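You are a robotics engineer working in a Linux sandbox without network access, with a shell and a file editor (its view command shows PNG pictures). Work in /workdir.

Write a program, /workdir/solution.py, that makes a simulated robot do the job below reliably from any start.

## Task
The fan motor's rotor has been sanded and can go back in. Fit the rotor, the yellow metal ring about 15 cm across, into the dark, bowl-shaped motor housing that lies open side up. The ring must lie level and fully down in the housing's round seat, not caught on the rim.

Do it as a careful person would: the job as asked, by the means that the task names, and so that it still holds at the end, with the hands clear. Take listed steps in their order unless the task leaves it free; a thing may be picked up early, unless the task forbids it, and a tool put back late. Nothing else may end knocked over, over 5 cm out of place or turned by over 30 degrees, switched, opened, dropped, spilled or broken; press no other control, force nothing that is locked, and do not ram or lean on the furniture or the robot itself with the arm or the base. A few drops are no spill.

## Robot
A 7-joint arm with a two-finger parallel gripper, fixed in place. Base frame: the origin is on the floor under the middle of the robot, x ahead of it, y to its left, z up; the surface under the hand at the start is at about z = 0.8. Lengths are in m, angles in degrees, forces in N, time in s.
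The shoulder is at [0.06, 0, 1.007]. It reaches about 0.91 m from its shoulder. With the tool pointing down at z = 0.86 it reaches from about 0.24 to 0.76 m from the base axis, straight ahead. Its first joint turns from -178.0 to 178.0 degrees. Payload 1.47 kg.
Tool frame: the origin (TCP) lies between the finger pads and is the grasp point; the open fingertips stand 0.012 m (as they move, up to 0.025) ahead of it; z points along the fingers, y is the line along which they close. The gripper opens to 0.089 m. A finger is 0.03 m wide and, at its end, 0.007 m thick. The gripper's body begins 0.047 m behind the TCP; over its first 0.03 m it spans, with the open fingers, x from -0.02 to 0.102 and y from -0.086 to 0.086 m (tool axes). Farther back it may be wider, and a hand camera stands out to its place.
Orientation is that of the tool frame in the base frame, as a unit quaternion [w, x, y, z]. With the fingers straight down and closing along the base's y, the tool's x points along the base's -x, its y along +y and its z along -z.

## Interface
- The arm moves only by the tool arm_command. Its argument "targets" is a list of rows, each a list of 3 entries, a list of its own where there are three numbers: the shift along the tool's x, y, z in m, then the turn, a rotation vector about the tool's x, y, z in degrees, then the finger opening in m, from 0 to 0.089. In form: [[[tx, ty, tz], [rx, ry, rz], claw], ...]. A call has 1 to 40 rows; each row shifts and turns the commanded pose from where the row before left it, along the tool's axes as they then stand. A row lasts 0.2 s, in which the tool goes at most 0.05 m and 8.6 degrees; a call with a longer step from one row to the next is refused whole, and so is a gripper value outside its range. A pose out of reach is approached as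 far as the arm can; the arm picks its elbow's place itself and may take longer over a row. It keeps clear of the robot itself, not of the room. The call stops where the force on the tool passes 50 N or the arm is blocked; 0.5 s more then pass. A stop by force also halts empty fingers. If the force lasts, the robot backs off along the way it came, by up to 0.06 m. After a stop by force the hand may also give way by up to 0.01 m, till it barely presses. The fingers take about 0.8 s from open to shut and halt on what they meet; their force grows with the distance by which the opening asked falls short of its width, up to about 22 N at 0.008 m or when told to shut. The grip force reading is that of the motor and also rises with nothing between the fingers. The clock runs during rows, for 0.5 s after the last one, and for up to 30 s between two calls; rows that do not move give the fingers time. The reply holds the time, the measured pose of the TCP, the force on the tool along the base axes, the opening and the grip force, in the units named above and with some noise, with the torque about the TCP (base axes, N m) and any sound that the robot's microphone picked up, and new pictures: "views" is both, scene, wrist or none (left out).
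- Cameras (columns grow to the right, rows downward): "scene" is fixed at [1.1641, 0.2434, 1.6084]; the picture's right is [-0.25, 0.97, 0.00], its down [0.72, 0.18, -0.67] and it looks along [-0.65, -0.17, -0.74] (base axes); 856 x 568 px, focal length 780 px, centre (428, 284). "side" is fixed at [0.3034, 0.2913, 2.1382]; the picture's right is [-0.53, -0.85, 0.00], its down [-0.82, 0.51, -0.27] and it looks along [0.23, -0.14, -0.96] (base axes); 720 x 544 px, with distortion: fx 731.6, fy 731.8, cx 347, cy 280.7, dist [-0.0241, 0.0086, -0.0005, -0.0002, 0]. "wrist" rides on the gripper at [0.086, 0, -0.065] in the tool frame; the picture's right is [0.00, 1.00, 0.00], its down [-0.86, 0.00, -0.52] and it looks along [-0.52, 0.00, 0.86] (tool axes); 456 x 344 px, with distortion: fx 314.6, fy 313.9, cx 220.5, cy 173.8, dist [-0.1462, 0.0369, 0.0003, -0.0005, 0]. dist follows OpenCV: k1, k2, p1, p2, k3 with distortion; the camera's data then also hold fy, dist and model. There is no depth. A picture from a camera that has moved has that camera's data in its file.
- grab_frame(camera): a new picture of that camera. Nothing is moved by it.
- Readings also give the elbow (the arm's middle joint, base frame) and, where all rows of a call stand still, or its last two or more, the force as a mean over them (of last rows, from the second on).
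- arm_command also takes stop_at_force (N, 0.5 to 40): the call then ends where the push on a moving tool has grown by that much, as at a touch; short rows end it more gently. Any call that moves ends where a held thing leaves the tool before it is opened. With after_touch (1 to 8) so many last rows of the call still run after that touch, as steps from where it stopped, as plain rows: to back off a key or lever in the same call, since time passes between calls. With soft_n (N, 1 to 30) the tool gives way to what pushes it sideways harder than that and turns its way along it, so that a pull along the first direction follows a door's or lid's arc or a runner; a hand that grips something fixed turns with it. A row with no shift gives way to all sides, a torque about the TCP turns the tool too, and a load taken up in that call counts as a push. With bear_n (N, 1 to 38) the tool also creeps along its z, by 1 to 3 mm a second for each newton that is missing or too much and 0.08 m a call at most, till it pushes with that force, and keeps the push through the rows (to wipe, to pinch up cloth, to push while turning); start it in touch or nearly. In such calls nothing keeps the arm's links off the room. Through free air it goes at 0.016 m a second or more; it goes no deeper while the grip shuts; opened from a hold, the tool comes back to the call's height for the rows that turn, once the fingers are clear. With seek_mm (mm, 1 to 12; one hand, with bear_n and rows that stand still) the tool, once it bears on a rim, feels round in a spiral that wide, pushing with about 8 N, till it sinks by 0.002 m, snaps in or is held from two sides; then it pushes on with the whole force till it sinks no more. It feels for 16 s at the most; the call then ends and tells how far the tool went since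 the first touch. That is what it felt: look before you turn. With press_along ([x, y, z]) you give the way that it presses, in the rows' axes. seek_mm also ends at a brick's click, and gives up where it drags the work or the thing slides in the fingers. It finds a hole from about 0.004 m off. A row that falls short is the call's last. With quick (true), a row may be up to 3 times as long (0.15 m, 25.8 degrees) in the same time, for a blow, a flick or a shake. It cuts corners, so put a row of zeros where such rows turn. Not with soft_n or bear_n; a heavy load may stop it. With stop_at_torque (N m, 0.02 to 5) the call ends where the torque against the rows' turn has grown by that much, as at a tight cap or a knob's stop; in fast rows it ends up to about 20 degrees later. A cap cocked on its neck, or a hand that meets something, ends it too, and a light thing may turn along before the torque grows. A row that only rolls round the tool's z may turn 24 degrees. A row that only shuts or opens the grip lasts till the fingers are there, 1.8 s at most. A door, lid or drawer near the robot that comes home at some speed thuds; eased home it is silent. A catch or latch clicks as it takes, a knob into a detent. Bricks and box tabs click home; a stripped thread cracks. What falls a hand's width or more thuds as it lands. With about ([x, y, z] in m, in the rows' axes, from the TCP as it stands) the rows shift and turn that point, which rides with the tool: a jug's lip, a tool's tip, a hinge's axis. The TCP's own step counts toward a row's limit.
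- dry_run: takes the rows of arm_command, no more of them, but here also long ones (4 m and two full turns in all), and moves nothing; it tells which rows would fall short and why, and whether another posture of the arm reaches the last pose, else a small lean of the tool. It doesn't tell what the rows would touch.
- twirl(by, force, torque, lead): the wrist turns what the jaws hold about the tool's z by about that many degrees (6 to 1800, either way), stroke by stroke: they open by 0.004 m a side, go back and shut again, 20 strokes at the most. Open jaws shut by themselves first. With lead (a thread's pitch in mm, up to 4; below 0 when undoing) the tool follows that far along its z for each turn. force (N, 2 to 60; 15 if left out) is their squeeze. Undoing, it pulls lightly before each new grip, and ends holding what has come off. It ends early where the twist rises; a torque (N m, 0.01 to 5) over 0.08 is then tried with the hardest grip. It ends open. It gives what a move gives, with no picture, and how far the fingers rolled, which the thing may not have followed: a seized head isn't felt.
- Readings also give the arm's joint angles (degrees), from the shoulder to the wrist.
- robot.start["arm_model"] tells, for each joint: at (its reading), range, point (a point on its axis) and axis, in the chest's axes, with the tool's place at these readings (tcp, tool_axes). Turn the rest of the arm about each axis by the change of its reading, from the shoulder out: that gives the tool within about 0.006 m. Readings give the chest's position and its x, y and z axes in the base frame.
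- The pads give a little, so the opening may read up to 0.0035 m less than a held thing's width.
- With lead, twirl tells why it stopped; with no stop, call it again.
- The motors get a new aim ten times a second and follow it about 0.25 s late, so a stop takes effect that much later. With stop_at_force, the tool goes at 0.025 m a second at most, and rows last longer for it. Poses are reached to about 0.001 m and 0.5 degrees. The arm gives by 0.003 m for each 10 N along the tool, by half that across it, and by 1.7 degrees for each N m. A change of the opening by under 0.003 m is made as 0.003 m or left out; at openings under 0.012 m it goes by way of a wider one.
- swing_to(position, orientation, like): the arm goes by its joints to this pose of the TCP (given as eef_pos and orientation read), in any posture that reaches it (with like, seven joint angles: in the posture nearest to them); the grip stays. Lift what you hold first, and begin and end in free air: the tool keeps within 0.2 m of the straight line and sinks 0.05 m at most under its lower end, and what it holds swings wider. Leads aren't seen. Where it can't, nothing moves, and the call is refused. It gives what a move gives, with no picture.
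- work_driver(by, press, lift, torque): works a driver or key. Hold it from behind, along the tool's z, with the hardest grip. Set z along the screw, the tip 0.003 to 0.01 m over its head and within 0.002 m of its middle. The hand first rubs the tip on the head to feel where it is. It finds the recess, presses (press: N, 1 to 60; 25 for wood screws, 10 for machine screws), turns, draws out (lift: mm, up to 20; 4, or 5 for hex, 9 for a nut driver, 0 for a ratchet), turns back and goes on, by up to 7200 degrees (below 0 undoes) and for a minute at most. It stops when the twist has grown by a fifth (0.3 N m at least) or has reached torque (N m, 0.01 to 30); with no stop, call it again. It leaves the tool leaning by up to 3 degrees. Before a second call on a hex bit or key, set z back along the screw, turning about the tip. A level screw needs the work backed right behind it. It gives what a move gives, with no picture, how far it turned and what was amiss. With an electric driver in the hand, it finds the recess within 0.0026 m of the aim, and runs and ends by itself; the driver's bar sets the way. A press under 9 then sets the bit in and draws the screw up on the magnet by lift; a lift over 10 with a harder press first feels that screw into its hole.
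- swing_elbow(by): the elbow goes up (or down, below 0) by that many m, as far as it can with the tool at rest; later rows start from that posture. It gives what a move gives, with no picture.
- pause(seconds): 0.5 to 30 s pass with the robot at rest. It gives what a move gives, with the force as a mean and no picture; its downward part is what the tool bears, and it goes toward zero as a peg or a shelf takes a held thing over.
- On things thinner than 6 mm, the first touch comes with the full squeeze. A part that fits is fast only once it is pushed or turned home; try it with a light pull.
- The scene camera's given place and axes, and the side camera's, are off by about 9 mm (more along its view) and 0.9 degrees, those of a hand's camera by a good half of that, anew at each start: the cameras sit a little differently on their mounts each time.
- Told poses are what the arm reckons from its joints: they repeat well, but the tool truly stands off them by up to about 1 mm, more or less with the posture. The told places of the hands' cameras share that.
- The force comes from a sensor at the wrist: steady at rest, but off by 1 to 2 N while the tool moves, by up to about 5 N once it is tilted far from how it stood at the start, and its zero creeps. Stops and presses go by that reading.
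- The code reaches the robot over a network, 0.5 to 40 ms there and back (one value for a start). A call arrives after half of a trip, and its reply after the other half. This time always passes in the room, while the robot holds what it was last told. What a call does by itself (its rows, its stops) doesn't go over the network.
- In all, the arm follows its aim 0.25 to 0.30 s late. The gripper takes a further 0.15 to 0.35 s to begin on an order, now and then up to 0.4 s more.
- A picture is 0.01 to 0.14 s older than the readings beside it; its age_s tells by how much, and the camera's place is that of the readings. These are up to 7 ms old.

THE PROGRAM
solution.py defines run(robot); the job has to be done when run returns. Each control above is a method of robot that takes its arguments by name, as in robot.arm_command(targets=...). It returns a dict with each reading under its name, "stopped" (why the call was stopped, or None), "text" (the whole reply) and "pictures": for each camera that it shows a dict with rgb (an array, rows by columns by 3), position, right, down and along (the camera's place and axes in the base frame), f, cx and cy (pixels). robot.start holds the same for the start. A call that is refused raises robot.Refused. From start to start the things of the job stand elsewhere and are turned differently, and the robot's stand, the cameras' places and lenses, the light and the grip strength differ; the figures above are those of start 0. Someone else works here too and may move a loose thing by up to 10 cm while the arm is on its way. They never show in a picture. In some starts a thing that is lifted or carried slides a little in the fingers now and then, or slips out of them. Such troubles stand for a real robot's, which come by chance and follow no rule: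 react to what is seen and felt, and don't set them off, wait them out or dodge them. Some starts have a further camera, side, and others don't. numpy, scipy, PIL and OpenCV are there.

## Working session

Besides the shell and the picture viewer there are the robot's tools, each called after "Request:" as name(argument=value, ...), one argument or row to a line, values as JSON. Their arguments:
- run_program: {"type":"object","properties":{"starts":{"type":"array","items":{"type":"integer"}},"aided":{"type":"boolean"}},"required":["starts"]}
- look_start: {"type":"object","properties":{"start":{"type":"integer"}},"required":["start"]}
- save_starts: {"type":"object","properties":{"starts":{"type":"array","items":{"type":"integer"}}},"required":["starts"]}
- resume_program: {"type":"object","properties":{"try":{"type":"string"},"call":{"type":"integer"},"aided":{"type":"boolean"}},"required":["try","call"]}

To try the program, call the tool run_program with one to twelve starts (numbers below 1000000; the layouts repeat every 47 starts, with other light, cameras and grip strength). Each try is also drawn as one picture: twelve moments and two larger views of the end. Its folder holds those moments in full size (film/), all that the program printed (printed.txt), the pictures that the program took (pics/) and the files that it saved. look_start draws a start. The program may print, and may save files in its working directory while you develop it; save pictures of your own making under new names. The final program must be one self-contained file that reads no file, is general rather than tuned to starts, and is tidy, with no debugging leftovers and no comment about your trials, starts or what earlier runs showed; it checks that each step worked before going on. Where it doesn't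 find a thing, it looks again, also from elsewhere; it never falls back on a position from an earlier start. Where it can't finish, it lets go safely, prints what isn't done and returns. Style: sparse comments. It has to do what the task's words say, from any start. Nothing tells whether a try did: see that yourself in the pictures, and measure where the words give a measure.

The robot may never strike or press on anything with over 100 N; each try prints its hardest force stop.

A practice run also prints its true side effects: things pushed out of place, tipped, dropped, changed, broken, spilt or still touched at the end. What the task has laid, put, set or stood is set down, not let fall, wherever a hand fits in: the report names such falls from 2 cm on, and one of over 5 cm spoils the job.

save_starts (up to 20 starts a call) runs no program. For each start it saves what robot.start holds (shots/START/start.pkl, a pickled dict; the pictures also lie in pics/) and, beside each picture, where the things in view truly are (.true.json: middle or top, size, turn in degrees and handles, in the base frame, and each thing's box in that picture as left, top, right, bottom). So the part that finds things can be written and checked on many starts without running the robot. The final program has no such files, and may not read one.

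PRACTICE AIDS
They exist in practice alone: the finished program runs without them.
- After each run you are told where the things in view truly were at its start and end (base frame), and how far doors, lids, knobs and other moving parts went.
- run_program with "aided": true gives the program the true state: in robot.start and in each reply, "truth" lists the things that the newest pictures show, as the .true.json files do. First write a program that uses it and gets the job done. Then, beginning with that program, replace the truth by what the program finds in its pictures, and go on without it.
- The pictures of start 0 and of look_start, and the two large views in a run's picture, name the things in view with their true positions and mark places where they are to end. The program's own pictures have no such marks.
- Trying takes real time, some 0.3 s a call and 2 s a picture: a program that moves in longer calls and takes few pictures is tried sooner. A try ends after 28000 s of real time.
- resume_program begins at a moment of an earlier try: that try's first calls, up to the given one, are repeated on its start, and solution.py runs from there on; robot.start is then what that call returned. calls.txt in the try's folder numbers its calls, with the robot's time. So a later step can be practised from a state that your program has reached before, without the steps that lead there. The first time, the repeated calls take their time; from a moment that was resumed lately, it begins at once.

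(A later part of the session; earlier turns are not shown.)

```bash
cd /workdir && ls && wc -l parts/* && cat parts/a_head.py parts/g_job.py
```

```text
build.sh
ed.py
lib0.py
lst.py
mont.py
parts
parts_v1
pics
runs
shots
show.sh
solution.py
start0
sum.sh
t_b2.py
t_b3.py
t_b4.py
t_ba.py
t_body.py
t_cal.py
t_cal2.py
t_cal3.py
t_cal4.py
t_coarse.py
t_drag.py
t_far.py
t_fit.py
t_gl.py
t_gl2.py
t_hand.py
t_plan.py
t_plan2.py
t_post.py
things.pkl
   72 parts/a_head.py
  132 parts/b_view.py
  128 parts/c_fit.py
   81 parts/d_kin.py
  183 parts/e_arm.py
  135 parts/f_look.py
  338 parts/g_job.py
   45 parts/x_collect.py
   31 parts/x_drop.py
   22 parts/x_lab.py
   35 parts/x_loop.py
   12 parts/x_push.py
   14 parts/x_short.py
   46 parts/x_trace.py
 1274 total
"""Fits the rotor ring into the seat of the fan motor's housing."""
from contextlib import suppress
from itertools import combinations, product

import cv2
import numpy as np
from scipy.ndimage import map_coordinates
from scipy.optimize import least_squares
from scipy.spatial.transform import Rotation

UP = np.array([0.0, 0.0, 1.0])
BENCH = 0.80
SEAT_Z, RIM_Z, LOOK_Z, PARK_Z = BENCH + 0.028, BENCH + 0.055, BENCH + 0.18, BENCH + 0.41

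# The rotor is a steel core with a narrower yellow band on either face.
RING_R, RING_WALL_R, RING_WALL, RING_HALF, RING_WEIGHT = 0.075, 0.068, 0.0148, 0.012, 5.9
BAND_IN, BAND_OUT, BAND_BASE = 0.063, 0.0713, 0.0085
HOUSING_R, HUB_DEPTH = 0.098, 0.034
HOUSING_PROFILE = [(HOUSING_R, 0.0), (HOUSING_R, 0.007), (0.08, 0.03), (0.06, 0.047)]
POST_R, POST_HEAD_R, POST_FOOT_R, POST_H = 0.014, 0.023, 0.037, 0.303

TIP = 0.025
OPEN, AJAR, LOOSE, LIGHT, EMPTY = 0.089, 0.03, 0.02, 0.0125, 0.006
NEAR, FAR = 1, -1


class Setback(Exception):
    """A step did not work."""


class Lost(Setback):
    """A thing was not found, from wherever it was looked for."""


def unit(v):
    return v / np.maximum(np.linalg.norm(v, axis=-1, keepdims=True), 1e-9)


def dot(a, b):
    return np.sum(a * b, axis=-1)


def turn(vector):
    return Rotation.from_rotvec(vector).as_matrix()


def heading(angle):
    return np.stack([np.cos(angle), np.sin(angle), np.zeros_like(angle)], axis=-1)


def around(count):
    return heading(np.arange(count) * 2 * np.pi / count)


def wrap(angle):
    return (angle + np.pi) % (2 * np.pi) - np.pi


def arc(a, b):
    """Rotation vector of the shortest turn from direction a to direction b."""
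    axis = np.cross(a, b)
    return unit(axis) * np.arctan2(np.linalg.norm(axis), a @ b)


def tilt(normal):
    return np.degrees(np.linalg.norm(arc(UP, normal)))


def apart(a, b):
    return np.linalg.norm((a - b)[..., :2], axis=-1)


class Job:
    CARRY_Z, CROSS_Z = BENCH + 0.035, RIM_Z + 0.012
    # Distances of the ring from the housing's middle: clear of it, flat on its rim, tipping in, and over its far rim.
    BESIDE, ON_RIM, INSIDE, BEYOND = 0.2, 0.055, 0.035, -0.01
    FINGER_CORNERS = np.array(list(product((-0.015, 0.015), (-0.022, -0.015, 0.015, 0.022), [TIP])))

    def __init__(self, robot):
        self.arm = Arm(robot)
        self.scout = Scout(robot, self.arm)
        self.surveyed = self.housing_known = self.nudged = False
        self.bad_grips, self.sags = [], 0
        self.wall_depth = self.pitch = self.droop = self.tare = 0.0

    def offset(self, ring):
        return apart(ring.centre, self.scout.housing)

    def is_seated(self, ring):
        raised = ring.centre[2] - RING_HALF - SEAT_Z
        return tilt(ring.normal) < 2.8 and self.offset(ring) < 0.006 and abs(raised) < 0.007

    def floor(self, points):
        radii = apart(points, self.scout.housing)
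        return np.select([radii < RING_R, radii < HOUSING_R + 0.004], [SEAT_Z, RIM_Z], BENCH)

    def choose_grasp(self, ring):
        """Tool pose astride the ring's wall, fingertips level with its underside, and the depth that is barred."""
        arm, best = self.arm, (np.inf, None, None, None)
        widest = 100 if self.offset(ring) > HOUSING_R else 50
        for angle, pitch in product(range(-70, widest + 1, 5), (0, -8, 8, -16, 16)):
            spoke = turn(arc(UP, ring.normal)) @ turn(np.radians(angle) * UP) @ -arm.outward(ring.centre)
            tip = ring.centre + RING_WALL_R * spoke - RING_HALF * ring.normal
            axes = turn(np.radians(pitch) * spoke) @ np.c_[np.cross(ring.normal, spoke), spoke, -ring.normal]
            position, axes = arm.reachable(tip - TIP * axes[:, 2], axes)
            corners = position + self.FINGER_CORNERS @ axes.T
            barred = max(0, (self.floor(corners) - corners[:, 2]).max())
            stance = arm.stance(position + (barred + 0.014) * UP, axes)
            (gap,), (spare,) = arm.room(stance, Body.SPREAD[:0])
            headroom = (position[2] + Body.HAND[1:, :3] @ axes[2] - Body.HAND[1:, 3]).min() + barred - BENCH
            skew, roll = np.degrees(np.arcsin(np.abs(ring.normal @ axes[:, :2])))
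            cost = (0.03 * abs(angle) + 0.7 * roll + 0.08 * skew ** 2 + 1500 * barred + 200 * max(0.03 - gap, 0)
                    + 6 * sum(apart(tip, other) < 0.03 for other in self.bad_grips))
            possible = min(gap, headroom) > 0.003 and spare > -0.01 and stance[1] > 0.22 and abs(stance[3]) < 2.85
            if possible and barred < 0.019 and cost < best[0]:
                best = cost, position, axes, barred
        if best[1] is None:
            raise Setback("the fingers have no room at the ring")
        return best[1:]

    def pick(self, ring, view, spare=-0.002):
        arm, scout, normal = self.arm, self.scout, ring.normal
        position, axes, barred = self.choose_grasp(ring)
        self.housing_known = self.offset(ring) > self.BESIDE
        arm.straighten()
        arm.grip(AJAR)
        arm.travel(arm.stance(*arm.reachable(position + 0.045 * normal, axes)))
        close = scout.picture()
        self.tare = arm.load()
        scout.learn_mount(view, close)
        still, support = fit_ring([close], ring)
        if support < 0.15 or apart(still.centre, ring.centre) > 0.012:
            raise Setback("the ring is no longer where it was seen")
        position = position + fit_ring([view, close], ring)[0].centre - ring.centre
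        self.bad_grips.append(position + TIP * axes[:, 2])
        arm.line(*arm.reachable(position + 0.034 * normal, axes), speed=0.02)
        if arm.line(*arm.reachable(position + (max(barred, spare) + 0.007) * normal, axes), speed=0.012, touch=4):
            raise Setback("the fingers met something beside the ring")
        arm.line(position + spare * normal, axes, speed=0.005, touch=3)
        short = (arm.pose()[0] - position) @ normal
        arm.grip(0)
        if not RING_WALL - 0.0015 < arm.width() < RING_WALL + 0.009:
            raise Setback("the fingers did not close on the ring's core")
        self.bad_grips.pop()
        self.wall_depth, self.pitch = TIP - RING_HALF + short, -np.arcsin(normal @ axes[:, 0])
        self.sense_hold()
        if self.offset(ring) < self.INSIDE:
            self.restore_housing()
        # Only a grip over the wall's whole height bears the ring's weight.
        if short > 0.004 and tilt(-axes[:, 2]) > 8 and self.offset(ring) > self.BESIDE:
            arm.travel(arm.stance(*arm.pose()) + [0, -0.07, 0.002, 0, 0, 0], 0.04)
            raise Setback("the ring had to be drawn nearer")

    def restore_housing(self):
        """Slides the housing back, by the ring that lies in it, if it has been dragged off its place."""
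        arm, scout = self.arm, self.scout
        if apart(scout.home, scout.housing) > 0.012:
            position, axes = arm.pose()
            arm.line(*arm.reachable(position + scout.home - scout.housing, axes), speed=0.012, touch=15)
            scout.set_housing(scout.housing + (arm.pose()[0] - position) * [1, 1, 0])

    def nudge(self, ring):
        """Pushes the ring toward its low side with the shut fingers, so that its high side drops into the seat."""
        arm, self.nudged, self.housing_known = self.arm, True, False
        spokes = -heading(arm.azimuth(ring.centre) + np.radians(np.arange(-60, 51, 5)))
        spoke = spokes[np.argmax(np.abs(spokes @ ring.normal))]
        start, end, z = (0.04, 0.057, RIM_Z - 0.013) if spoke @ ring.normal > 0 else (0.092, 0.077, RIM_Z + 0.003)

        def pose(radius, height):
            tip = np.r_[(ring.centre + radius * spoke)[:2], height]
            return arm.reachable(tip + TIP * UP, np.c_[np.cross(UP, spoke), spoke, -UP])

        arm.straighten()
        arm.grip(0)
        arm.travel(arm.stance(*pose(start, RIM_Z + 0.025)))
        if arm.line(*pose(start, z), speed=0.012, touch=4):
            arm.rise(0.003)
        arm.line(*pose(end, z), speed=0.008, touch=12)
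        arm.line(*pose(start, RIM_Z + 0.025))

    def hang(self):
        return turn([0, self.pitch, 0]) @ turn([-np.radians(self.droop), 0, 0])

    def sense_hold(self):
        """Updates how the ring hangs in the hand; as it droops, it prises the fingers apart."""
        self.droop = np.clip(1 + 5000 * (self.arm.width() - RING_WALL), 1.5, 20)
        hang = self.hang()
        self.arm.held = Ring([0, 0, self.wall_depth] - RING_WALL_R * hang[:, 1], hang[:, 2])

    def check_hold(self, droop):
        self.sense_hold()
        hangs_free = self.arm.load() - self.tare > 0.7 * RING_WEIGHT
        if self.droop > droop or not hangs_free or self.arm.width() < RING_WALL - 0.0015:
            self.sags += 1
            raise Setback("the ring slid in the fingers")

    def holding(self):
        return self.arm.held.out_of(*self.arm.pose())

    def here(self):
        """The held ring's middle, and the level direction from there to the fingers."""
        return self.holding().centre, unit(self.arm.pose()[1] @ self.hang()[:, 1] * [1, 1, 0])

    def short_of_housing(self, distance, side=NEAR):
        inward = -self.arm.outward(self.scout.housing)
        return self.scout.housing + distance * inward, side * inward

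    def pose_for(self, centre, spoke, height, slope):
        """Tool pose with the ring's gripped side at a height and its free side raised by slope degrees."""
        axes = np.c_[np.cross(UP, spoke), spoke, -UP] @ turn([np.radians(slope), 0, 0]) @ self.hang().T
        position = centre - axes @ self.arm.held.centre
        position[2] = height - max(TIP, self.wall_depth + RING_HALF) * axes[2, 2]
        return self.arm.reachable(position, axes, self.wall_depth)

    def resting(self, centre, spoke, height, floor):
        """Tool pose with the ring's gripped side at a height and its free side on a floor."""
        drop = height + max(0, TIP - RING_HALF - self.wall_depth) - floor
        return self.pose_for(centre, spoke, height, -1 - np.degrees(np.arcsin(drop / (RING_WALL_R + BAND_OUT))))

    def confirm_housing(self, retreat):
        if not self.scout.check_housing():
            self.arm.travel(self.arm.stance(*retreat), 0.07, ignore="housing")
            raise Setback("the housing is no longer where it was seen")

    def bring(self):
        """Carries the ring low over the bench, to short of the housing."""
        arm = self.arm
        arm.line(*self.pose_for(*self.here(), self.CARRY_Z, 2), speed=0.025)
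        self.check_hold(8)
        distance = np.clip(apart(self.scout.housing, arm.body.shoulder) - 0.36, self.BESIDE, 0.25)
        goal = arm.stance(*self.pose_for(*self.short_of_housing(distance), self.CARRY_Z, 2))
        for _ in arm.legs(goal, 0.08, 0.14, margin=0.025):
            self.check_hold(8)
        self.check_hold(5)

    def cross(self):
        """Lifts the ring over the housing, and places the housing anew from there."""
        arm, self.housing_known = self.arm, False
        arm.line(*self.pose_for(*self.here(), max(self.CROSS_Z, arm.pose()[0][2] - TIP + 0.005), 6), speed=0.035)
        self.check_hold(7)
        for distance, slope in ((0.185, 6), (0.16, 6), (self.ON_RIM, 3), (0.022, 1.5)):
            if self.offset(self.holding()) > distance + 0.01:
                pose = self.pose_for(*self.short_of_housing(distance), self.CROSS_Z, slope)
                arm.travel(arm.stance(*pose), 0.07, ignore="housing")
                self.check_hold(7)
        self.confirm_housing(self.pose_for(*self.short_of_housing(0.25), self.CROSS_Z, 4))
        self.check_hold(8)

    def tow(self):
        """For a grip too weak to hold the ring level: trails it round to the housing and tips it onto the rim."""
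        arm, self.housing_known = self.arm, False
        centre, spoke = self.here()
        arm.line(*self.resting(centre, spoke, BENCH + 0.012, BENCH))
        right = np.cross(arm.outward(centre), UP)
        aside = arm.stance(*self.resting(centre + RING_WALL_R * spoke, right, self.CARRY_Z, BENCH))
        if apart(centre, self.scout.housing) > 0.35 and arm.room(aside)[0] > 0.008:
            arm.travel(aside, 0.08, margin=0.02)
        arm.travel(arm.stance(*self.resting(*self.short_of_housing(0.22, FAR), self.CARRY_Z, BENCH)), 0.08, margin=0.02)
        for distance, height in ((self.BESIDE, self.CROSS_Z), (0.1, BENCH + 0.088)):
            arm.line(*self.resting(*self.short_of_housing(distance, FAR), height, BENCH))
        self.confirm_housing(self.resting(*self.short_of_housing(0.25, FAR), self.CROSS_Z, BENCH))
        for distance in (0.092, self.ON_RIM):
            arm.line(*self.resting(*self.short_of_housing(distance, FAR), RIM_Z, RIM_Z))
        self.release()

    def free(self):
        """Draws a ring that is caught in the housing up onto the near rim and, given a deep grip, tips it flat."""
        arm, housing = self.arm, self.scout.housing
        centre, spoke = self.here()
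        deep = self.wall_depth < TIP - 0.006
        distance, height, slope = (self.INSIDE, RIM_Z + 0.036, -24) if deep else (0.014, self.CROSS_Z, -16)
        arm.line(*self.pose_for(centre, spoke, height, slope), speed=0.025)
        arm.line(*self.pose_for(housing + distance * spoke, spoke, height, slope), speed=0.008, touch=2)
        if deep and self.offset(self.holding()) > 0.024:
            arm.line(*self.resting(housing + (self.INSIDE + 0.005) * spoke, spoke, RIM_Z + 0.002, RIM_Z))
            arm.line(*self.resting(housing + self.ON_RIM * spoke, spoke, RIM_Z + 0.001, RIM_Z), speed=0.015, touch=3)
        else:
            arm.line(*self.pose_for(*self.here(), RIM_Z, -16), speed=0.012, touch=3)
        self.release()

    def slide(self):
        """Slides the ring round on the housing's rim, which bears it all the way, to just beyond the seat."""
        arm, housing = self.arm, self.scout.housing
        goal, spoke = self.short_of_housing(self.BEYOND)
        bend = arc(goal - housing, (self.here()[0] - housing) * [1, 1, 0])
        for share in (0.8, 0.55, 0.3):
            place = housing - self.ON_RIM * turn(share * bend) @ spoke
            arm.line(*self.pose_for(place, spoke, RIM_Z + 0.001, 0), speed=0.025)
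        # A fresh grip on the ring as it lies undoes any sliding in the fingers.
        arm.grip(LOOSE)
        arm.grip(0)
        self.wall_depth, self.pitch = arm.pose()[0][2] - RIM_Z - RING_HALF, -np.arcsin(arm.pose()[1][2, 0])
        self.sense_hold()
        arm.line(*self.pose_for(goal, spoke, RIM_Z + 0.001, 0), speed=0.02)
        self.confirm_housing(self.pose_for(place, spoke, RIM_Z + 0.001, 0))

    def dips_in(self, position, axes):
        """Whether, at a tool pose, the ring's free side hangs below the seat's edge."""
        underside = self.arm.held.centre + self.hang() @ [0, -BAND_OUT, RING_HALF]
        return (position + axes @ underside)[2] < SEAT_Z + 0.007

    def has_sunk_in(self):
        """A light grip tells it by how far it is prised open, a firm one by the way that it is twisted."""
        position, axes = self.arm.pose()
        if self.arm.claw == LIGHT:
            self.sense_hold()
            return self.dips_in(position, axes)
        return self.arm.state["ft_torque"] @ axes[:, 0] < 0

    def insert(self, distance):
        """Draws the ring back from beyond the seat till its free side sinks in, then lets the gripped side in."""
        arm = self.arm

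        def dipped(distance, tips=RIM_Z + 0.002, floor=SEAT_Z + 0.005):
            height = tips - max(0, self.wall_depth + RING_HALF - TIP)
            return self.resting(*self.short_of_housing(distance), height, floor)

        # Where the reach keeps the hand from leaning with the ring, a light grip lets the ring tip by itself.
        hinged = not self.dips_in(*dipped(distance))
        distance = min(distance, -0.0045) if hinged else distance
        arm.line(*dipped(distance - 0.0015, RIM_Z + 0.005, RIM_Z - 0.005), speed=0.025)
        arm.grip(LIGHT if hinged else 0)
        for distance in np.arange(distance, 0.001, 0.001):
            arm.line(*dipped(distance), speed=0.016)
            if self.has_sunk_in():
                break
        # With the free side snug against the seat's wall, the gripped side clears its edge.
        arm.line(*dipped(distance - 0.002), speed=0.008)
        arm.line(*dipped(distance - 0.002, RIM_Z - 0.006), speed=0.006, touch=5)
        self.release()
        arm.grip(LIGHT)
        arm.grip(LOOSE)
        arm.rise(0.015, 0.02)

    def release(self):
        self.scout.ring_hint, self.arm.held = self.holding().centre, None

    def set_down(self):
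        """Lowers the held ring to the nearest place where it can be gripped afresh."""
        arm, housing = self.arm, self.scout.housing
        centre, spoke = self.here()
        away, offset = unit((centre - housing) * [1, 1, 0] + 0.02 * spoke), apart(centre, housing)
        floor = RIM_Z if offset < 0.11 else BENCH
        if offset < 0.18:
            centre = housing + (self.ON_RIM if floor == RIM_Z else self.BESIDE) * away
            arm.travel(arm.stance(*self.pose_for(centre, spoke, self.CROSS_Z, 0)), 0.05, ignore="housing")
        arm.line(*self.pose_for(centre, spoke, floor - 0.004, 1.5 - self.droop), speed=0.02, touch=6)

    def let_go(self):
        arm = self.arm
        try:
            if arm.held and arm.width() > EMPTY:
                self.set_down()
        except (Setback, arm.robot.Refused) as setback:
            print(f"On the way down, {setback}.")
        if arm.held:
            self.release()
        arm.grip(max(arm.claw, AJAR))
        position, axes = arm.pose()
        if position[2] < LOOK_Z - 0.04:
            arm.line(*arm.reachable(position - 0.04 * axes[:, 2], axes))
            arm.rise(max(0.0, LOOK_Z - 0.07 - position[2]), 0.08)

    def attempt(self):
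        """One round of looking and, unless the ring is seen in its seat, of bringing it a step nearer."""
        scout = self.scout
        if not self.surveyed:
            scout.survey()
        elif not self.housing_known:
            scout.find_housing()
        self.surveyed = self.housing_known = True
        ring, view = scout.find_ring()
        if self.offset(ring) < 0.008 and tilt(ring.normal) < 12:
            ring = fit_ring([view, scout.look_at(ring.centre, *scout.LOOKS[2])], ring)[0]
            if self.is_seated(ring):
                return True
            if not self.nudged and tilt(ring.normal) < 7.5 and apart(scout.housing, scout.home) < 0.025:
                self.nudge(ring)
                return False
        self.nudged, offset = False, self.offset(ring)
        on_rim = offset < 0.08 and tilt(ring.normal) < 3
        self.pick(ring, view, 0.003 if on_rim else -0.002)
        if offset < self.ON_RIM and not on_rim:
            self.free()
        elif on_rim:
            self.slide()
            self.insert(-0.0045)
        elif self.sags >= 2:
            self.tow()
        else:
            if offset > 0.28:
                self.bring()
            self.cross()
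            self.insert(-0.0015)
        return False


def run(robot):
    job, patience = Job(robot), 40
    while patience > 0:
        patience -= 1
        for step in (job.attempt, job.let_go):
            try:
                if step():
                    print("The rotor lies level and fully down in the housing's seat.")
                    return
            except (Setback, robot.Refused) as setback:
                print(f"Setback: {setback}.")
                patience -= 12 * isinstance(setback, Lost)
    print("Not done: the rotor was not seen lying in the housing's seat.")
```

```bash
cd /workdir && cat parts/e_arm.py parts/f_look.py; cat build.sh show.sh sum.sh ed.py parts/x_trace.py
```

```text
class Arm:
    """Moves the tool along smooth paths that keep clear of the known obstacles."""

    def __init__(self, robot):
        self.robot, self.state = robot, robot.start
        self.body = Body(robot.start)
        self.claw = OPEN
        self.held = None
        self.obstacles = {}

    def pose(self):
        w, x, y, z = self.state["orientation"]
        return np.array(self.state["eef_pos"], float), Rotation.from_quat([x, y, z, w]).as_matrix()

    def stance(self, position, axes):
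        return stance_of(position, axes, self.body.shoulder)

    def outward(self, point):
        return unit((point - self.body.shoulder) * [1, 1, 0])

    def azimuth(self, point):
        x, y, _ = self.outward(point)
        return np.arctan2(y, x)

    def width(self):
        return self.state["gripper_width"]

    def load(self):
        return -self.state["ft_force"][2]

    def room(self, stances, extra=None, ignore=None):
        """Gap to the nearest obstacle, and reach to spare, at each stance."""
        if extra is None:
            extra = self.held.balls() if self.held else Body.SPREAD[:4 * (self.claw > AJAR)]
        centres, radii, spare = self.body.balls(stances, extra)
        gap = np.ones(len(centres))
        for name, cylinders in self.obstacles.items():
            for place, radius, low, high in cylinders if name != ignore else ():
                aside = apart(centres, place) - radius
                above = np.maximum(centres[..., 2] - high, low - centres[..., 2])
                distance = np.where(np.minimum(aside, above) > 0, np.hypot(aside, above), np.maximum(aside, above))
                gap = np.minimum(gap, (distance - radii).min(axis=1))
        return gap, spare

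    def reachable(self, position, axes, depth=TIP):
        """The pose, leant outward about a point on the fingers as far as the arm's reach calls for."""
        pivot = position + depth * axes[:, 2]
        frames = turn(np.radians(np.arange(0, 40, 0.25))[:, None] * np.cross(self.outward(pivot), UP)) @ axes
        positions = pivot - depth * frames[..., 2]
        index = np.argmax(np.minimum(self.body.solve(positions, frames)[3], 0))
        return positions[index], frames[index]

    def follow(self, positions, frames, **options):
        position, axes = self.pose()
        rows = []
        for point, frame in zip(positions, frames):
            spin = Rotation.from_matrix(axes.T @ frame).as_rotvec(degrees=True)
            rows.append([((point - position) @ axes).tolist(), spin.tolist(), self.claw])
            position, axes = point, frame
        self.state = self.robot.arm_command(targets=rows, **options)
        if self.held and self.width() < EMPTY:
            raise Setback("the ring slipped out of the fingers")
        if self.state["stopped"] and not options:
            raise Setback("a move was " + self.state["stopped"])
        return bool(self.state["stopped"])

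    def line(self, position, axes=None, speed=0.04, touch=None):
        """Straight move; with touch it ends at that force and tells whether it did."""
        start, frame = self.pose()
        spin = np.zeros(3) if axes is None else Rotation.from_matrix(axes @ frame.T).as_rotvec()
        seconds = max(np.linalg.norm(position - start), 0.15 * np.linalg.norm(spin)) / speed
        shares = np.linspace(0, 1, int(np.clip(5 * seconds + 1, 2, 40)) + 1)[1:, None]
        shares, options = (shares, {"stop_at_force": touch}) if touch else (ease(shares), {})
        return self.follow(start + shares * (position - start), turn(shares * spin) @ frame, **options)

    def rise(self, height, speed=0.04):
        """Straight up, drawing in as far as the arm's reach calls for."""
        position, axes = self.pose()
        places = position + height * UP - np.arange(0, 0.25, 0.001)[:, None] * self.outward(position)
        spare = self.body.solve(places, np.tile(axes, (len(places), 1, 1)))[3]
        self.line(places[np.argmax(spare >= 0)], speed=speed)

    def plan(self, goal, ignore=None, margin=0.05):
        """Stances from here to the goal, bowed in azimuth, distance and twist no more than it takes to stay clear."""
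        start = self.stance(*self.pose())
        shares = np.linspace(0, 1, 41)[:, None]
        direct, waves = start + shares * (goal - start), np.sin(np.pi * shares * np.arange(1, 6))
        end_gaps, end_spare = self.room(direct[[0, -1]], ignore=ignore)

        def bowed(bows):
            paths = np.tile(direct, (len(bows), 1, 1))
            paths[..., [0, 1, 3]] += waves @ bows.reshape(-1, 5, 3) * [1, 1, bool(self.held)]
            if self.held:
                # The lean turns with the hand, so that the ring keeps its low side.
                first, last = (complex(*end[4:]) * np.exp(1j * end[3]) for end in (start, goal))
                leans = (first + shares[:, 0] * (last - first)) * np.exp(-1j * paths[..., 3])
                paths[..., 4], paths[..., 5] = leans.real, leans.imag
            return paths

        def measure(paths):
            gap, spare = (a.reshape(len(paths), -1) for a in self.room(paths.reshape(-1, 6), ignore=ignore))
            short = np.maximum(min(end_spare.min(), 0) - spare, min(0.27, start[1], goal[1]) - paths[..., 1])
            return gap, np.maximum(short, 0)

        def faults(bows):
            paths = bowed(bows)
            gap, short = measure(paths)
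            positions, frames = pose_of(paths.reshape(-1, 6), self.body.shoulder)
            loads = positions + frames @ self.held.centre if self.held else positions
            steps = np.linalg.norm(np.diff(loads.reshape(len(bows), -1, 3), axis=1), axis=2)
            # Near a tight end the margin is won gradually.
            gains = 0.1 * steps.sum(axis=1, keepdims=True) * shares.T
            wanted = np.minimum(np.minimum(end_gaps[0] + gains, end_gaps[1] + gains[:, ::-1]), margin)
            return np.hstack([8 * steps, 0.8 * np.diff(paths[..., 3]), 80 * np.maximum(wanted - gap, 0), 200 * short])

        paths = bowed(np.zeros((1, 15)))
        gap, short = measure(paths)
        if gap.min() >= min(margin, end_gaps.min()) - 0.002 and short.max() < 0.002:
            return paths[0]
        random = np.random.default_rng(0)
        best, spread = np.zeros(15), np.outer([1, 0.45, 0.25, 0, 0], [0.25, 0.2, 0]).ravel()
        for _ in range(6):
            bows = np.vstack([best, best + spread * random.normal(size=(100, 15))])
            best, spread = bows[np.argmin((faults(bows) ** 2).sum(axis=1))], spread * 0.65
        best = least_squares(lambda bows: faults(bows[None])[0], best, max_nfev=25, ftol=1e-4).x
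        paths = bowed(best[None])
        gap, short = measure(paths)
        if gap.min() < min(0.012, end_gaps.min() - 0.003) or short.max() > 0.003:
            raise Setback("there is no clear way")
        return paths[0]

    def legs(self, goal, speed, longest, **leeway):
        """Goes to a stance, handing back control after each leg."""
        path = self.plan(goal, **leeway)
        positions, frames = pose_of(path, self.body.shoulder)
        spins = Rotation.from_matrix(frames[1:] @ frames[:-1].transpose(0, 2, 1)).magnitude()
        steps = np.maximum(np.linalg.norm(np.diff(positions, axis=0), axis=1), 0.32 * spins)
        marks = np.r_[0, np.cumsum(steps + 1e-9)]
        count = int(np.ceil(marks[-1] / longest))
        length = marks[-1] / count
        shares = ease(np.linspace(0, 1, int(5 * length / speed) + 4))
        for done in range(count):
            stances = np.stack([np.interp((done + shares) * length, marks, column) for column in path.T], axis=1)
            positions, frames = pose_of(stances, self.body.shoulder)
            positions += (1 - shares[:, None]) * (self.pose()[0] - positions[0])
            self.follow(positions[1:], frames[1:])
            yield

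    def travel(self, goal, speed=0.14, **leeway):
        list(self.legs(goal, speed, 7 * speed, **leeway))

    def swing(self, stance):
        """Goes by the joints to a stance, with the elbow straight up."""
        position, axes = pose_of(stance, self.body.shoulder)
        x, y, z, w = Rotation.from_matrix(axes[0]).as_quat().tolist()
        self.state = self.robot.swing_to(position=position[0].tolist(), orientation=[w, x, y, z],
                                         like=self.body.solve(position, axes)[0][0].tolist())

    def park(self, azimuth):
        """Draws the hand up and in, above all that stands on the bench, and faces it that way."""
        stance = self.stance(*self.pose())
        stance[1:3] = min(stance[1], 0.4), PARK_Z
        self.line(pose_of(stance, self.body.shoulder)[0][0], speed=0.1)
        self.swing(np.array([azimuth, 0.38, PARK_Z, 1.2, 0, 0]))

    def straighten(self):
        if abs(self.state["joint angles"][2]) > 8:
            with suppress(self.robot.Refused):
                self.swing(self.stance(*self.pose()))

    def grip(self, opening):
        if opening != self.claw:
            self.claw = float(opening)
            self.state = self.robot.arm_command(targets=[[[0, 0, 0], [0, 0, 0], self.claw]])

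    def settle(self):
        self.state = self.robot.pause(seconds=0.5)


def ease(shares):
    return shares * shares * (3 - 2 * shares)


class Scout:
    """Finds the ring, the housing and the pipe stand that is in the way between them."""

    CAMERA = np.array([0.086, 0.0, -0.065])
    GAZE = unit(np.array([-0.43, 0.0, 0.9]))
    # Distance, twist of the hand, and its lean sideways and inward, for each of several looks at a thing.
    LOOKS = [(0.26, 70, 0, 0), (0.26, 130, 0, -10), (0.33, 40, 10, -20), (0.25, -70, 0, 0)]

    def __init__(self, robot, arm):
        self.robot, self.arm = robot, arm
        self.cameras = ["scene", "side"] if "side" in robot.start["pictures"] else ["scene"]
        self.mount, self.views = np.zeros(6), []
        self.housing = self.home = self.ring_hint = None

    def picture(self, camera="wrist"):
        if camera != "wrist":
            return View(self.robot.grab_frame(camera=camera)["pictures"][camera])
        self.arm.settle()
        view = View(self.robot.grab_frame(camera=camera)["pictures"][camera])
        view.mount = self.mount
        return view

    def learn_mount(self, *views):
        if len(self.views) < 7:
            self.views += views
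            self.mount = calibrate(self.views)

    def set_post(self, place, doubt):
        top = BENCH + POST_H
        self.arm.obstacles["post"] = [(place, POST_R + doubt, 0, top), (place, POST_HEAD_R + doubt, top - 0.05, top),
                                      (place, POST_FOOT_R + doubt, 0, BENCH + 0.012)]

    def set_housing(self, top):
        self.housing = top
        self.arm.obstacles["housing"] = [(top, HOUSING_R + 0.002, 0, top[2])]

    def look_at(self, target, distance, *wish):
        """Takes a wrist picture of the target from a clear stance, near the wished twist and lean."""
        arm, hand = self.arm, np.vstack([Body.HAND, Body.SPREAD])
        options = np.array(list(product(range(-140, 141, 10), range(-20, 21, 10), range(-50, 21, 5))))
        frames = pose_of(np.c_[np.tile([arm.azimuth(target), 0, 0], (len(options), 1)), np.radians(options)],
                         arm.body.shoulder)[1]
        rays, offsets = frames @ self.GAZE, frames @ self.CAMERA
        lowest = (frames[:, 2] @ hand[:, :3].T - hand[:, 3]).min(axis=1)
        distances = np.maximum(distance, (LOOK_Z - lowest + offsets[:, 2] - target[2]) / -rays[:, 2])
        stances = np.array([arm.stance(*pose) for pose in zip(target - distances[:, None] * rays - offsets, frames)])
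        gap, spare = arm.room(stances, Body.SPREAD)
        cost = np.abs(options - wish) @ [0.3, 1, 1] + 300 * (distances - distance) + 2000 * np.maximum(0.05 - gap, 0)
        cost[(gap < 0.02) | (spare < 0.005) | (stances[:, 1] < 0.25) | (np.abs(stances[:, 3]) > 2.6)] = np.inf
        if np.isinf(cost.min()):
            raise Setback("there is no clear place to look from")
        arm.travel(stances[np.argmin(cost)])
        arm.grip(OPEN)
        return self.picture()

    def sightings(self, search, hint):
        """Rough places of a thing: where it last was, then what any camera shows as the arm sweeps round."""
        tried, azimuth = [hint], self.arm.azimuth(hint)
        yield hint
        for sweep in (None, 0, 0.7, 1.4, -0.7, -1.4):
            if sweep is not None:
                self.arm.travel(np.array([np.clip(azimuth + sweep, -2.9, 2.9), 0.4, PARK_Z, 1.9, -0.3, -0.2]))
            finds = [search(self.picture(camera)) for camera in self.cameras + ["wrist"]]
            for place, score in sorted(finds, key=lambda find: -find[1]):
                if score > 0.3 and all(apart(place, other) > 0.08 for other in tried):
                    tried.append(place)
                    yield place

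    def find(self, name, search, measure, hint):
        """Checks each sighting from close by, and from other sides if the thing is unclear or off centre."""
        for place in self.sightings(search, hint):
            for look in self.LOOKS[:3] if apart(place, self.arm.body.shoulder) < 0.95 else ():
                try:
                    view = self.look_at(place, *look)
                except Setback as setback:
                    print(f"In looking for the {name}, {setback}.")
                    continue
                centre, thing = measure(view, place)
                if thing is not None:
                    if apart(centre, place) < 0.045:
                        return thing, view
                    place = centre
        raise Lost(f"the {name} was not found")

    def find_housing(self):
        def measure(view, near):
            top = measure_housing(view, near)
            return top, top
        top, view = self.find("housing", search_housing, measure, self.housing)
        if self.home is None or apart(top, self.housing) > 0.04:
            self.home = top
        self.set_housing(top)
        return view

    def check_housing(self):
        """Places the housing anew by its hub, seen past the held ring."""
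        view = self.picture()
        for half, enough in ((0.012, 0.4), (0.035, 0.3)):
            top, score = search_hub(view, self.housing, half)
            if score > enough:
                self.set_housing(top)
                return True
        return False

    def find_ring(self):
        def measure(view, near):
            ring, support = measure_ring(view, near)
            return (ring.centre, ring) if support > 0.55 else (None, None)
        ring, view = self.find("ring", search_ring, measure, self.ring_hint)
        self.ring_hint = ring.centre
        return ring, view

    def survey(self):
        """Places the housing and the pipe stand, and calibrates the hand's camera on the way."""
        arm = self.arm
        fixed = [self.picture(camera) for camera in self.cameras]
        self.housing = max((search_housing(view) for view in fixed), key=lambda find: find[1])[0]
        self.ring_hint = max((search_ring(view) for view in fixed), key=lambda find: find[1])[0]
        arm.park(arm.azimuth(self.housing))
        post, score = max((search_post(view) for view in (fixed[0], self.picture("scene"))), key=lambda find: find[1])
        if score > 0.35:
            self.set_post(post, 0.05)
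        views = [self.find_housing()] + [self.look_at(self.housing, *look) for look in self.LOOKS[1:]]
        aside = post if score > 0.35 else self.housing - 0.15 * arm.outward(self.housing)
        view = self.look_at(aside + 0.08 * UP, 0.35, -70, 0, -20)
        self.learn_mount(*views, view)
        post, score = search_post(view, aside, 0.15, 0.002)
        if score > 0.35:
            self.set_post(post, 0.004)
        self.home = measure_housing(views[-1], self.housing)
        if self.home is None:
            raise Setback("the housing is no longer where it was seen")
        self.set_housing(self.home)


#!/bin/sh
cd /workdir; cat parts/[a-g]_*.py $@ > solution.py; python3 -m pyflakes solution.py 2>/dev/null; python3 -c "import solution"
#!/bin/sh
grep -v -E '^[0-9]+ (pau|swi)|search_housing|  fit_ring|w 0.08' $1/out.txt | sed -e 's/stopped in row \([0-9]*\): /S\1 /' -e 's/, / /g' -e 's/\b0\././g' | cut -c1-125
#!/bin/sh
for d in runs/$1_*; do echo "${d#runs/}: $(cat $d/out.txt $d/printed.txt 2>/dev/null | grep -E '^(Setback|On the way|In looking|Not done|The rotor|> (nudge|tow|free|slide|insert|cross|bring))' | sed -e 's/Setback: /!/; s/the ring //; s/ the fingers//; s/The rotor lies.*/OK/; s/^> \([a-z]*\).*/\1/' | cut -c1-60 | tr -s ' \n' ' ')"; done
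def sub(path, *pairs):
    s=open(path).read()
    for a,b in pairs:
        assert s.count(a)==1,(path,a)
        s=s.replace(a,b)
    open(path,'w').write(s)


_run = run
QUIET = True
def run(robot):
    import sys, time, functools, pickle
    out = open('out.txt', 'w', buffering=1)
    np.set_printoptions(suppress=True, precision=4, linewidth=200)
    def fmt(x):
        if isinstance(x, Ring): return f'Ring({x.centre} t{tilt(x.normal):.1f})'
        if isinstance(x, (tuple, list)): return '(' + ' '.join(fmt(y) for y in x) + ')'
        if isinstance(x, np.ndarray): return str(x) if x.ndim == 1 else f'lean{tilt(-x[:, 2]):.1f}'
        if isinstance(x, (float, np.floating)): return f'{x:.3f}'
        if isinstance(x, (View, Job, Scout, Arm)): return '.'
        return str(x)
    S = {}
    def wrapf(f, args=False):
        def g(*a, **k):
            t = time.process_time()
            if args: print('>', f.__name__, fmt(a[1:]), file=out)
            try: r = f(*a, **k)
            except Setback as e:
                print('!', f.__name__, e, file=out); raise
            if not args: print('  ', f.__name__, fmt(r), f'{time.process_time() - t:.1f}s', file=out)
            return r
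        return g
    G = globals()
    for n in ('search_housing', 'search_hub', 'search_post', 'measure_ring', 'fit_ring', 'calibrate'): G[n] = wrapf(G[n])
    Job.choose_grasp = wrapf(Job.choose_grasp)
    for n in ('pick', 'bring', 'cross', 'insert', 'let_go', 'nudge', 'tow', 'free', 'slide'): setattr(Job, n, wrapf(getattr(Job, n), True))
    Scout.look_at = wrapf(Scout.look_at, True)
    class P:
        n = 0
        def __getattr__(s, name):
            f = getattr(robot, name)
            if name not in ('arm_command', 'pause', 'swing_to', 'grab_frame'): return f
            def g(**k):
                r = f(**k); P.n += 1
                if name == 'grab_frame':
                    T = {t['name']: t for t in r.get('truth') or []}
                    print(P.n, 'pic', k['camera'], *[(T[n]['centre'], T[n].get('tilt')) for n in ('rotor ring', 'dark motor housing') if n in T], file=out)
                else: print(P.n, name[:3], r['time'], r['eef_pos'], 'F', r['ft_force'], 'T', r['ft_torque'], 'w', r['gripper_width'], 'J3', round(r['joint angles'][2]), r['stopped'] or '', file=out)
                return r
            return g
    if QUIET: sys.stdout = out
    _run(P())
```

```bash
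cd /workdir && ./sum.sh 038; grep -n -E 'passed|50|blocked' runs/038_start130/out.txt | grep -v -E 'Ring|search|pic' | grep -E 'stopped|force' | head; cat parts/x_loop.py
```

```text
038_start125: bring cross insert OK 
038_start126: bring !slid in. bring !slid in. tow !slipped out of. tow !slipped out of. !is no longer where it was seen. tow slide insert OK 
038_start127: bring cross insert OK 
038_start128: bring cross insert OK 
038_start129: bring cross !slid in. slide insert OK 
038_start130: bring !slid in. bring !slid in. tow !the housing is no longer where it was seen. tow !slipped out of. tow !the housing is no longer where it was seen. tow !the housing is no longer where it was seen. tow !slipped out of. tow !the housing is no longer where it was seen. tow !slipped out of. tow !the housing is no longer where it was seen. tow !the housing is no longer where it was seen. tow !the housing is no longer where it was seen. tow !the housing is no longer where it was seen. tow !the housing is no longer where it was seen. tow !slipped out of. tow !the housing is no longer where it was seen. tow !the housing is no longer where it was seen. tow !the housing is no longer where it was seen. tow !slipped out of. tow slide insert OK 
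038_start131: bring cross insert OK 
038_start132: bring !slipped out of. cross !slipped out of. !is no longer where it was seen. cross insert nudge free !slipped out of. nudge !the fingers did not close on the ring's core. nudge free !slipped out of. nudge free nudge free nudge free nudge free free free slide insert OK 
038_start133: bring cross insert OK 
038_start134: bring cross insert OK 
038_start135: bring cross insert OK 
038_start136: bring !slid in. cross insert OK 
62:35 arm 71.7 [-0.0265, -0.6211, 0.8371] F [0.6, 0.1, -3.5] T [0.38, 0.04, 0.03] w 0.0155 J3 4 stopped in row 9: the force on the tool passed its limit at 50 N (the readings are from after the stop); the commanded pose is now the measured one
91:53 arm 100.6 [-0.0143, -0.5034, 0.838] F [-0.7, -1.3, -2.2] T [0.16, -0.01, 0.0] w 0.0149 J3 0 stopped in row 10: the force on the tool changed by as much as was asked; the commanded pose now lies on the row's line, as far along as the tool got
112:67 arm 121.6 [-0.0203, -0.5053, 0.8271] F [-0.2, -0.4, 0.5] T [0.12, -0.01, 0.0] w 0.0304 J3 -3 stopped in row 10: the force on the tool changed by as much as was asked; the commanded pose now lies on the row's line, as far along as the tool got


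def _run(robot):
    job = Job(robot); arm = job.arm; job.sags = SAGS
    log = open('log.txt', 'w', buffering=1); steps = []
    rng = np.random.default_rng(SEED + int(abs(robot.start['eef_pos'][0]) * 1e4))
    def note(f):
        def g(*a): steps.append(f[0]); return f[1](*a)
        return g
    for n in ('bring', 'cross', 'tow', 'free', 'slide', 'insert', 'nudge'): setattr(job, n, note((n, getattr(job, n))))
    release = job.release; left = [DROPS]
    def maybe():
        if steps[-1] == 'insert':
            steps.append('[%s]' % truth()[:-18])
            if left[0]:
                left[0] -= 1; steps.append('DROP')
                c, s = job.short_of_housing(0); d = rng.uniform(0.004, 0.02 if SAGS == 0 else 0.007) * heading(rng.uniform(0, 6.3))
                arm.line(*job.pose_for(c, s, job.CROSS_Z, 0)); arm.line(*job.pose_for(c + d, s, job.CROSS_Z, 0), touch=1.5, speed=0.01)
                release(); arm.grip(0.026); raise Setback('')
        release()
    job.release = maybe
    def truth():
        T = {t['name']: t for t in robot.grab_frame(camera='wrist')['truth']}
        r, h = T.get('rotor ring'), T.get('dark motor housing')
        if r and h:
            d = np.array(r['centre']) - h['centre']; o = arm.outward(np.array(h['centre']))
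            return 'e %.0f l %.0f z %.0f t %d | H %.0f %.0f y%3.0f' % (1e3 * d @ o, 1e3 * d @ np.cross(UP, o), r['centre'][2] * 1e3 - 840, r['tilt'], *(np.abs(h['centre']) * 1e3)[:2], h['yaw']) + ' '
        return ''
    for _ in range(ROUNDS):
        for step in (job.attempt, job.let_go):
            try:
                if step(): print('SEATED', truth(), file=log); return
            except (Setback, robot.Refused) as e: steps.append('!' + str(e)[4:26]); print('Setback', e)
        print(*steps, '=>', truth(), file=log); steps.clear()
SAGS, DROPS, ROUNDS, SEED = 2, 0, 20, 0
```

```bash
cd /workdir && ./show.sh runs/038_start132 | sed -n '/> cross/,/> nudge/p' | head -60; cat parts/x_lab.py parts/x_push.py
```

```text
> cross ()
55 arm 106.5 [.2503 -.3101 .887] F [-.2 -.3 .4] T [.05 -.03 .0] w .0 J3 6 S9 the held thing left the tool; the commanded pose
! cross the ring slipped out of the fingers
Setback: the ring slipped out of the fingers.
> let_go ()
56 arm 107.8 [.2503 -.31 .8867] F [-.1 -.4 .4] T [.06 -.01 .0] w .0301 J3 6 
57 arm 109.6 [.2479 -.3063 .9269] F [-.2 -.4 .2] T [.07 -.03 .0] w .0301 J3 5 
58 arm 110.5 [.2473 -.3054 .9506] F [-.3 .0 .3] T [.0 -.05 -.01] w .0301 J3 5 
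> look_at ([ .4358 -.5753  .855 ] .260 70 0 0)
59 arm 113.9 [.4125 -.5832 1.0239] F [-.2 -.4 .4] T [.06 -.04 .0] w .0301 J3 3 
62 pic wrist
   search_hub ([ .4338 -.5765  .855 ] .653) .2s
> look_at ([ .2866 -.3694  .8779] .260 70 0 0)
65 pic wrist
   measure_ring (Ring([ .2826 -.3656  .8112] t1.0) 1.000) .2s
> pick (Ring([ .2826 -.3656  .8112] t1.0) . -.002)
   choose_grasp ([ .2183 -.3436  .8242] lean1.0 .001) .2s
66 arm 122.7 [.2701 -.3913 1.0479] F [.3 -.3 .1] T [.05 .04 .0] w .0295 J3 4 
67 arm 125.0 [.2184 -.3424 .8697] F [.2 -.5 .4] T [.07 .03 -.01] w .0295 J3 -1 
69 pic wrist
! pick the ring is no longer where it was seen
Setback: the ring is no longer where it was seen.
> let_go ()
70 arm 127.5 [.2183 -.3421 .9093] F [-.1 -.4 .1] T [.05 -.01 -.01] w .0295 J3 2 
71 arm 128.7 [.2181 -.3415 .9497] F [.2 -.3 .2] T [.04 .03 .0] w .0295 J3 1 
> look_at ([ .2826 -.3656  .8112] .260 70 0 0)
72 arm 130.5 [.2577 -.3987 1.0121] F [-.4 -.2 .3] T [.02 -.06 .0] w .0295 J3 3 
75 pic wrist
   measure_ring (Ring([ .2342 -.3958  .8106] t0.4) .900) .2s
> look_at ([ .2342 -.3958  .8106] .260 130 0 -10)
78 pic wrist
   measure_ring (Ring([ .234  -.3954  .8096] t0.4) 1.000) .2s
> pick (Ring([ .234  -.3954  .8096] t0.4) . -.002)
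   choose_grasp ([ .2067 -.3331  .8229] lean0.4 .002) .2s
79 arm 140.0 [.1763 -.3497 1.0122] F [-.3 -.4 .4] T [.08 -.05 .01] w .0301 J3 6 
80 arm 142.7 [.2074 -.3329 .8671] F [-.1 -.3 .1] T [.06 -.02 .0] w .0301 J3 4 
82 pic wrist
83 arm 145.1 [.2066 -.3337 .8579] F [-.3 -.4 .4] T [.05 -.04 .0] w .0301 J3 4 
84 arm 147.8 [.2069 -.3335 .8327] F [.0 -.3 .4] T [.04 .0 .0] w .0301 J3 4 
85 arm 150.3 [.2071 -.3338 .8242] F [-.1 -.1 .6] T [.01 -.01 .0] w .0301 J3 4 S10 the force on the tool changed by as much as
86 arm 151.7 [.2071 -.3335 .8253] F [2.0 -1.2 1.2] T [-.03 .01 .07] w .0143 J3 4 
> cross ()
87 arm 154.3 [.206 -.3313 .8914] F [-.2 -.1 -5.5] T [.39 .14 .0] w .0149 J3 3 
88 arm 156.7 [.2953 -.3633 .893] F [-.3 -.2 -5.5] T [.37 .19 .0] w .0149 J3 7 
89 arm 158.0 [.3092 -.3835 .8933] F [-.3 -.1 -5.8] T [.35 .18 .0] w .0149 J3 7 
90 arm 160.5 [.3662 -.4732 .8932] F [.1 .0 -5.4] T [.33 .24 -.01] w .0149 J3 5 
91 arm 162.1 [.3844 -.5002 .8925] F [.2 -.2 -5.7] T [.38 .25 .0] w .0155 J3 7 
93 pic wrist
   search_hub ([ .4323 -.5746  .855 ] .642) .2s
> insert (-.002)
94 arm 165.2 [.3973 -.5196 .8842] F [-.2 .0 -5.7] T [.33 .2 .0] w .0155 J3 7 
95 arm 167.4 [.3982 -.5215 .8834] F [.0 .0 -5.7] T [.31 .21 .0] w .0155 J3 6 
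96 arm 168.4 [.3981 -.5223 .8814] F [-.1 1.3 -5.5] T [.34 .25 .03] w .0155 J3 6 
97 arm 170.2 [.3975 -.5218 .8788] F [.6 .1 -4.7] T [.23 .25 .04] w .0155 J3 6 S7 the force on the tool changed by as much as 
98 arm 171.5 [.3981 -.5226 .8786] F [1.4 1.5 -3.2] T [.24 .11 .03] w .0161 J3 6 
99 arm 173.6 [.3982 -.5227 .8787] F [.3 -.1 1.7] T [.03 .08 .0] w .0195 J3 6 
100 arm 174.9 [.3979 -.5225 .893] F [.2 -.3 .2] T [.04 .03 .0] w .0195 J3 6 
> let_go ()
101 arm 176.0 [.3979 -.5225 .8927] F [.2 -.3 .1] T [.03 .04 .0] w .0295 J3 6 
102 arm 177.7 [.3998 -.5242 .9318] F [.3 -.4 .2] T [.04 .05 .0] w .0295 J3 6 


class Lab:
    def __init__(s, robot, housing, post):
        np.set_printoptions(suppress=True, precision=3, linewidth=200)
        s.log=open('log.txt','w',buffering=1); s.robot=robot
        s.j=j=Job(robot); s.a=j.arm
        j.scout.set_housing(np.r_[housing,.855]); j.scout.home=j.scout.housing; j.scout.set_post(np.r_[post,.8],.004)
        s.a.claw=0.0 if s.a.width()<0.025 else AJAR
        if 0.01<s.a.width()<0.025: j.wall_depth=0.014; j.sense_hold()
    def p(s,*a,**k): print(*a,file=s.log,**k)
    def tr(s,name='rotor ring'):
        for cam in ('wrist','scene'):
            for t in s.robot.grab_frame(camera=cam)['truth']:
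                if t['name']==name: return t
    def rep(s,tag=''):
        a=s.a; p,R=a.pose(); t=s.tr()
        s.p(tag,p,'lean%.0f'%tilt(-R[:,2]),'w%.1f'%(a.width()*1e3),'F',np.array(a.state['ft_force'])@R,'M',np.array(a.state['ft_torque'])@R,'ring',(np.array(t['centre'])-p)@R,t['tilt'])
    def pick(s):
        a,j=s.a,s.j; a.held=None; a.grip(AJAR); a.rise(0.035)
        ring=Ring(s.tr()['centre']); p,A,b=j.choose_grasp(ring)
        a.travel(a.stance(p+0.035*UP,A)); a.line(p+b*UP,A,speed=0.02); a.grip(0); j.wall_depth,j.pitch=0.013+b,0; j.sense_hold()

def run(robot):
    L=Lab(robot,[.588,-.577],[.275,-.576]); j,a=L.j,L.a
    def rep(t):
        h=L.tr('dark motor housing'); r=L.tr(); d=(np.array(r['centre'])-h['centre'])*1e3; p,R=a.pose()
        L.p(t,p*1e3,'lean%.1f'%np.degrees(-R[:,2]@inw),'w',a.width(),a.state['finger_force'],'F',np.array(a.state['ft_force'])@np.c_[-inw,right,UP],'e %.1f r %.1f'%(-d@inw,d@right),r['centre'][2],r['tilt'],h['centre'])
    H,inw=j.short_of_housing(0); right=np.cross(UP,inw); rep('start')
    j.wall_depth=0.017; j.sense_hold()
    a.line(*j.resting(*j.short_of_housing(-0.008), RIM_Z-0.001, RIM_Z), speed=0.02); rep('a')
    a.grip(LIGHT); rep('light')
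    for d in np.arange(-0.007,0.0005,0.001):
        a.line(*j.resting(*j.short_of_housing(d), RIM_Z-0.001, RIM_Z-0.022), speed=0.016); rep('%.0f'%(d*1e3))
```

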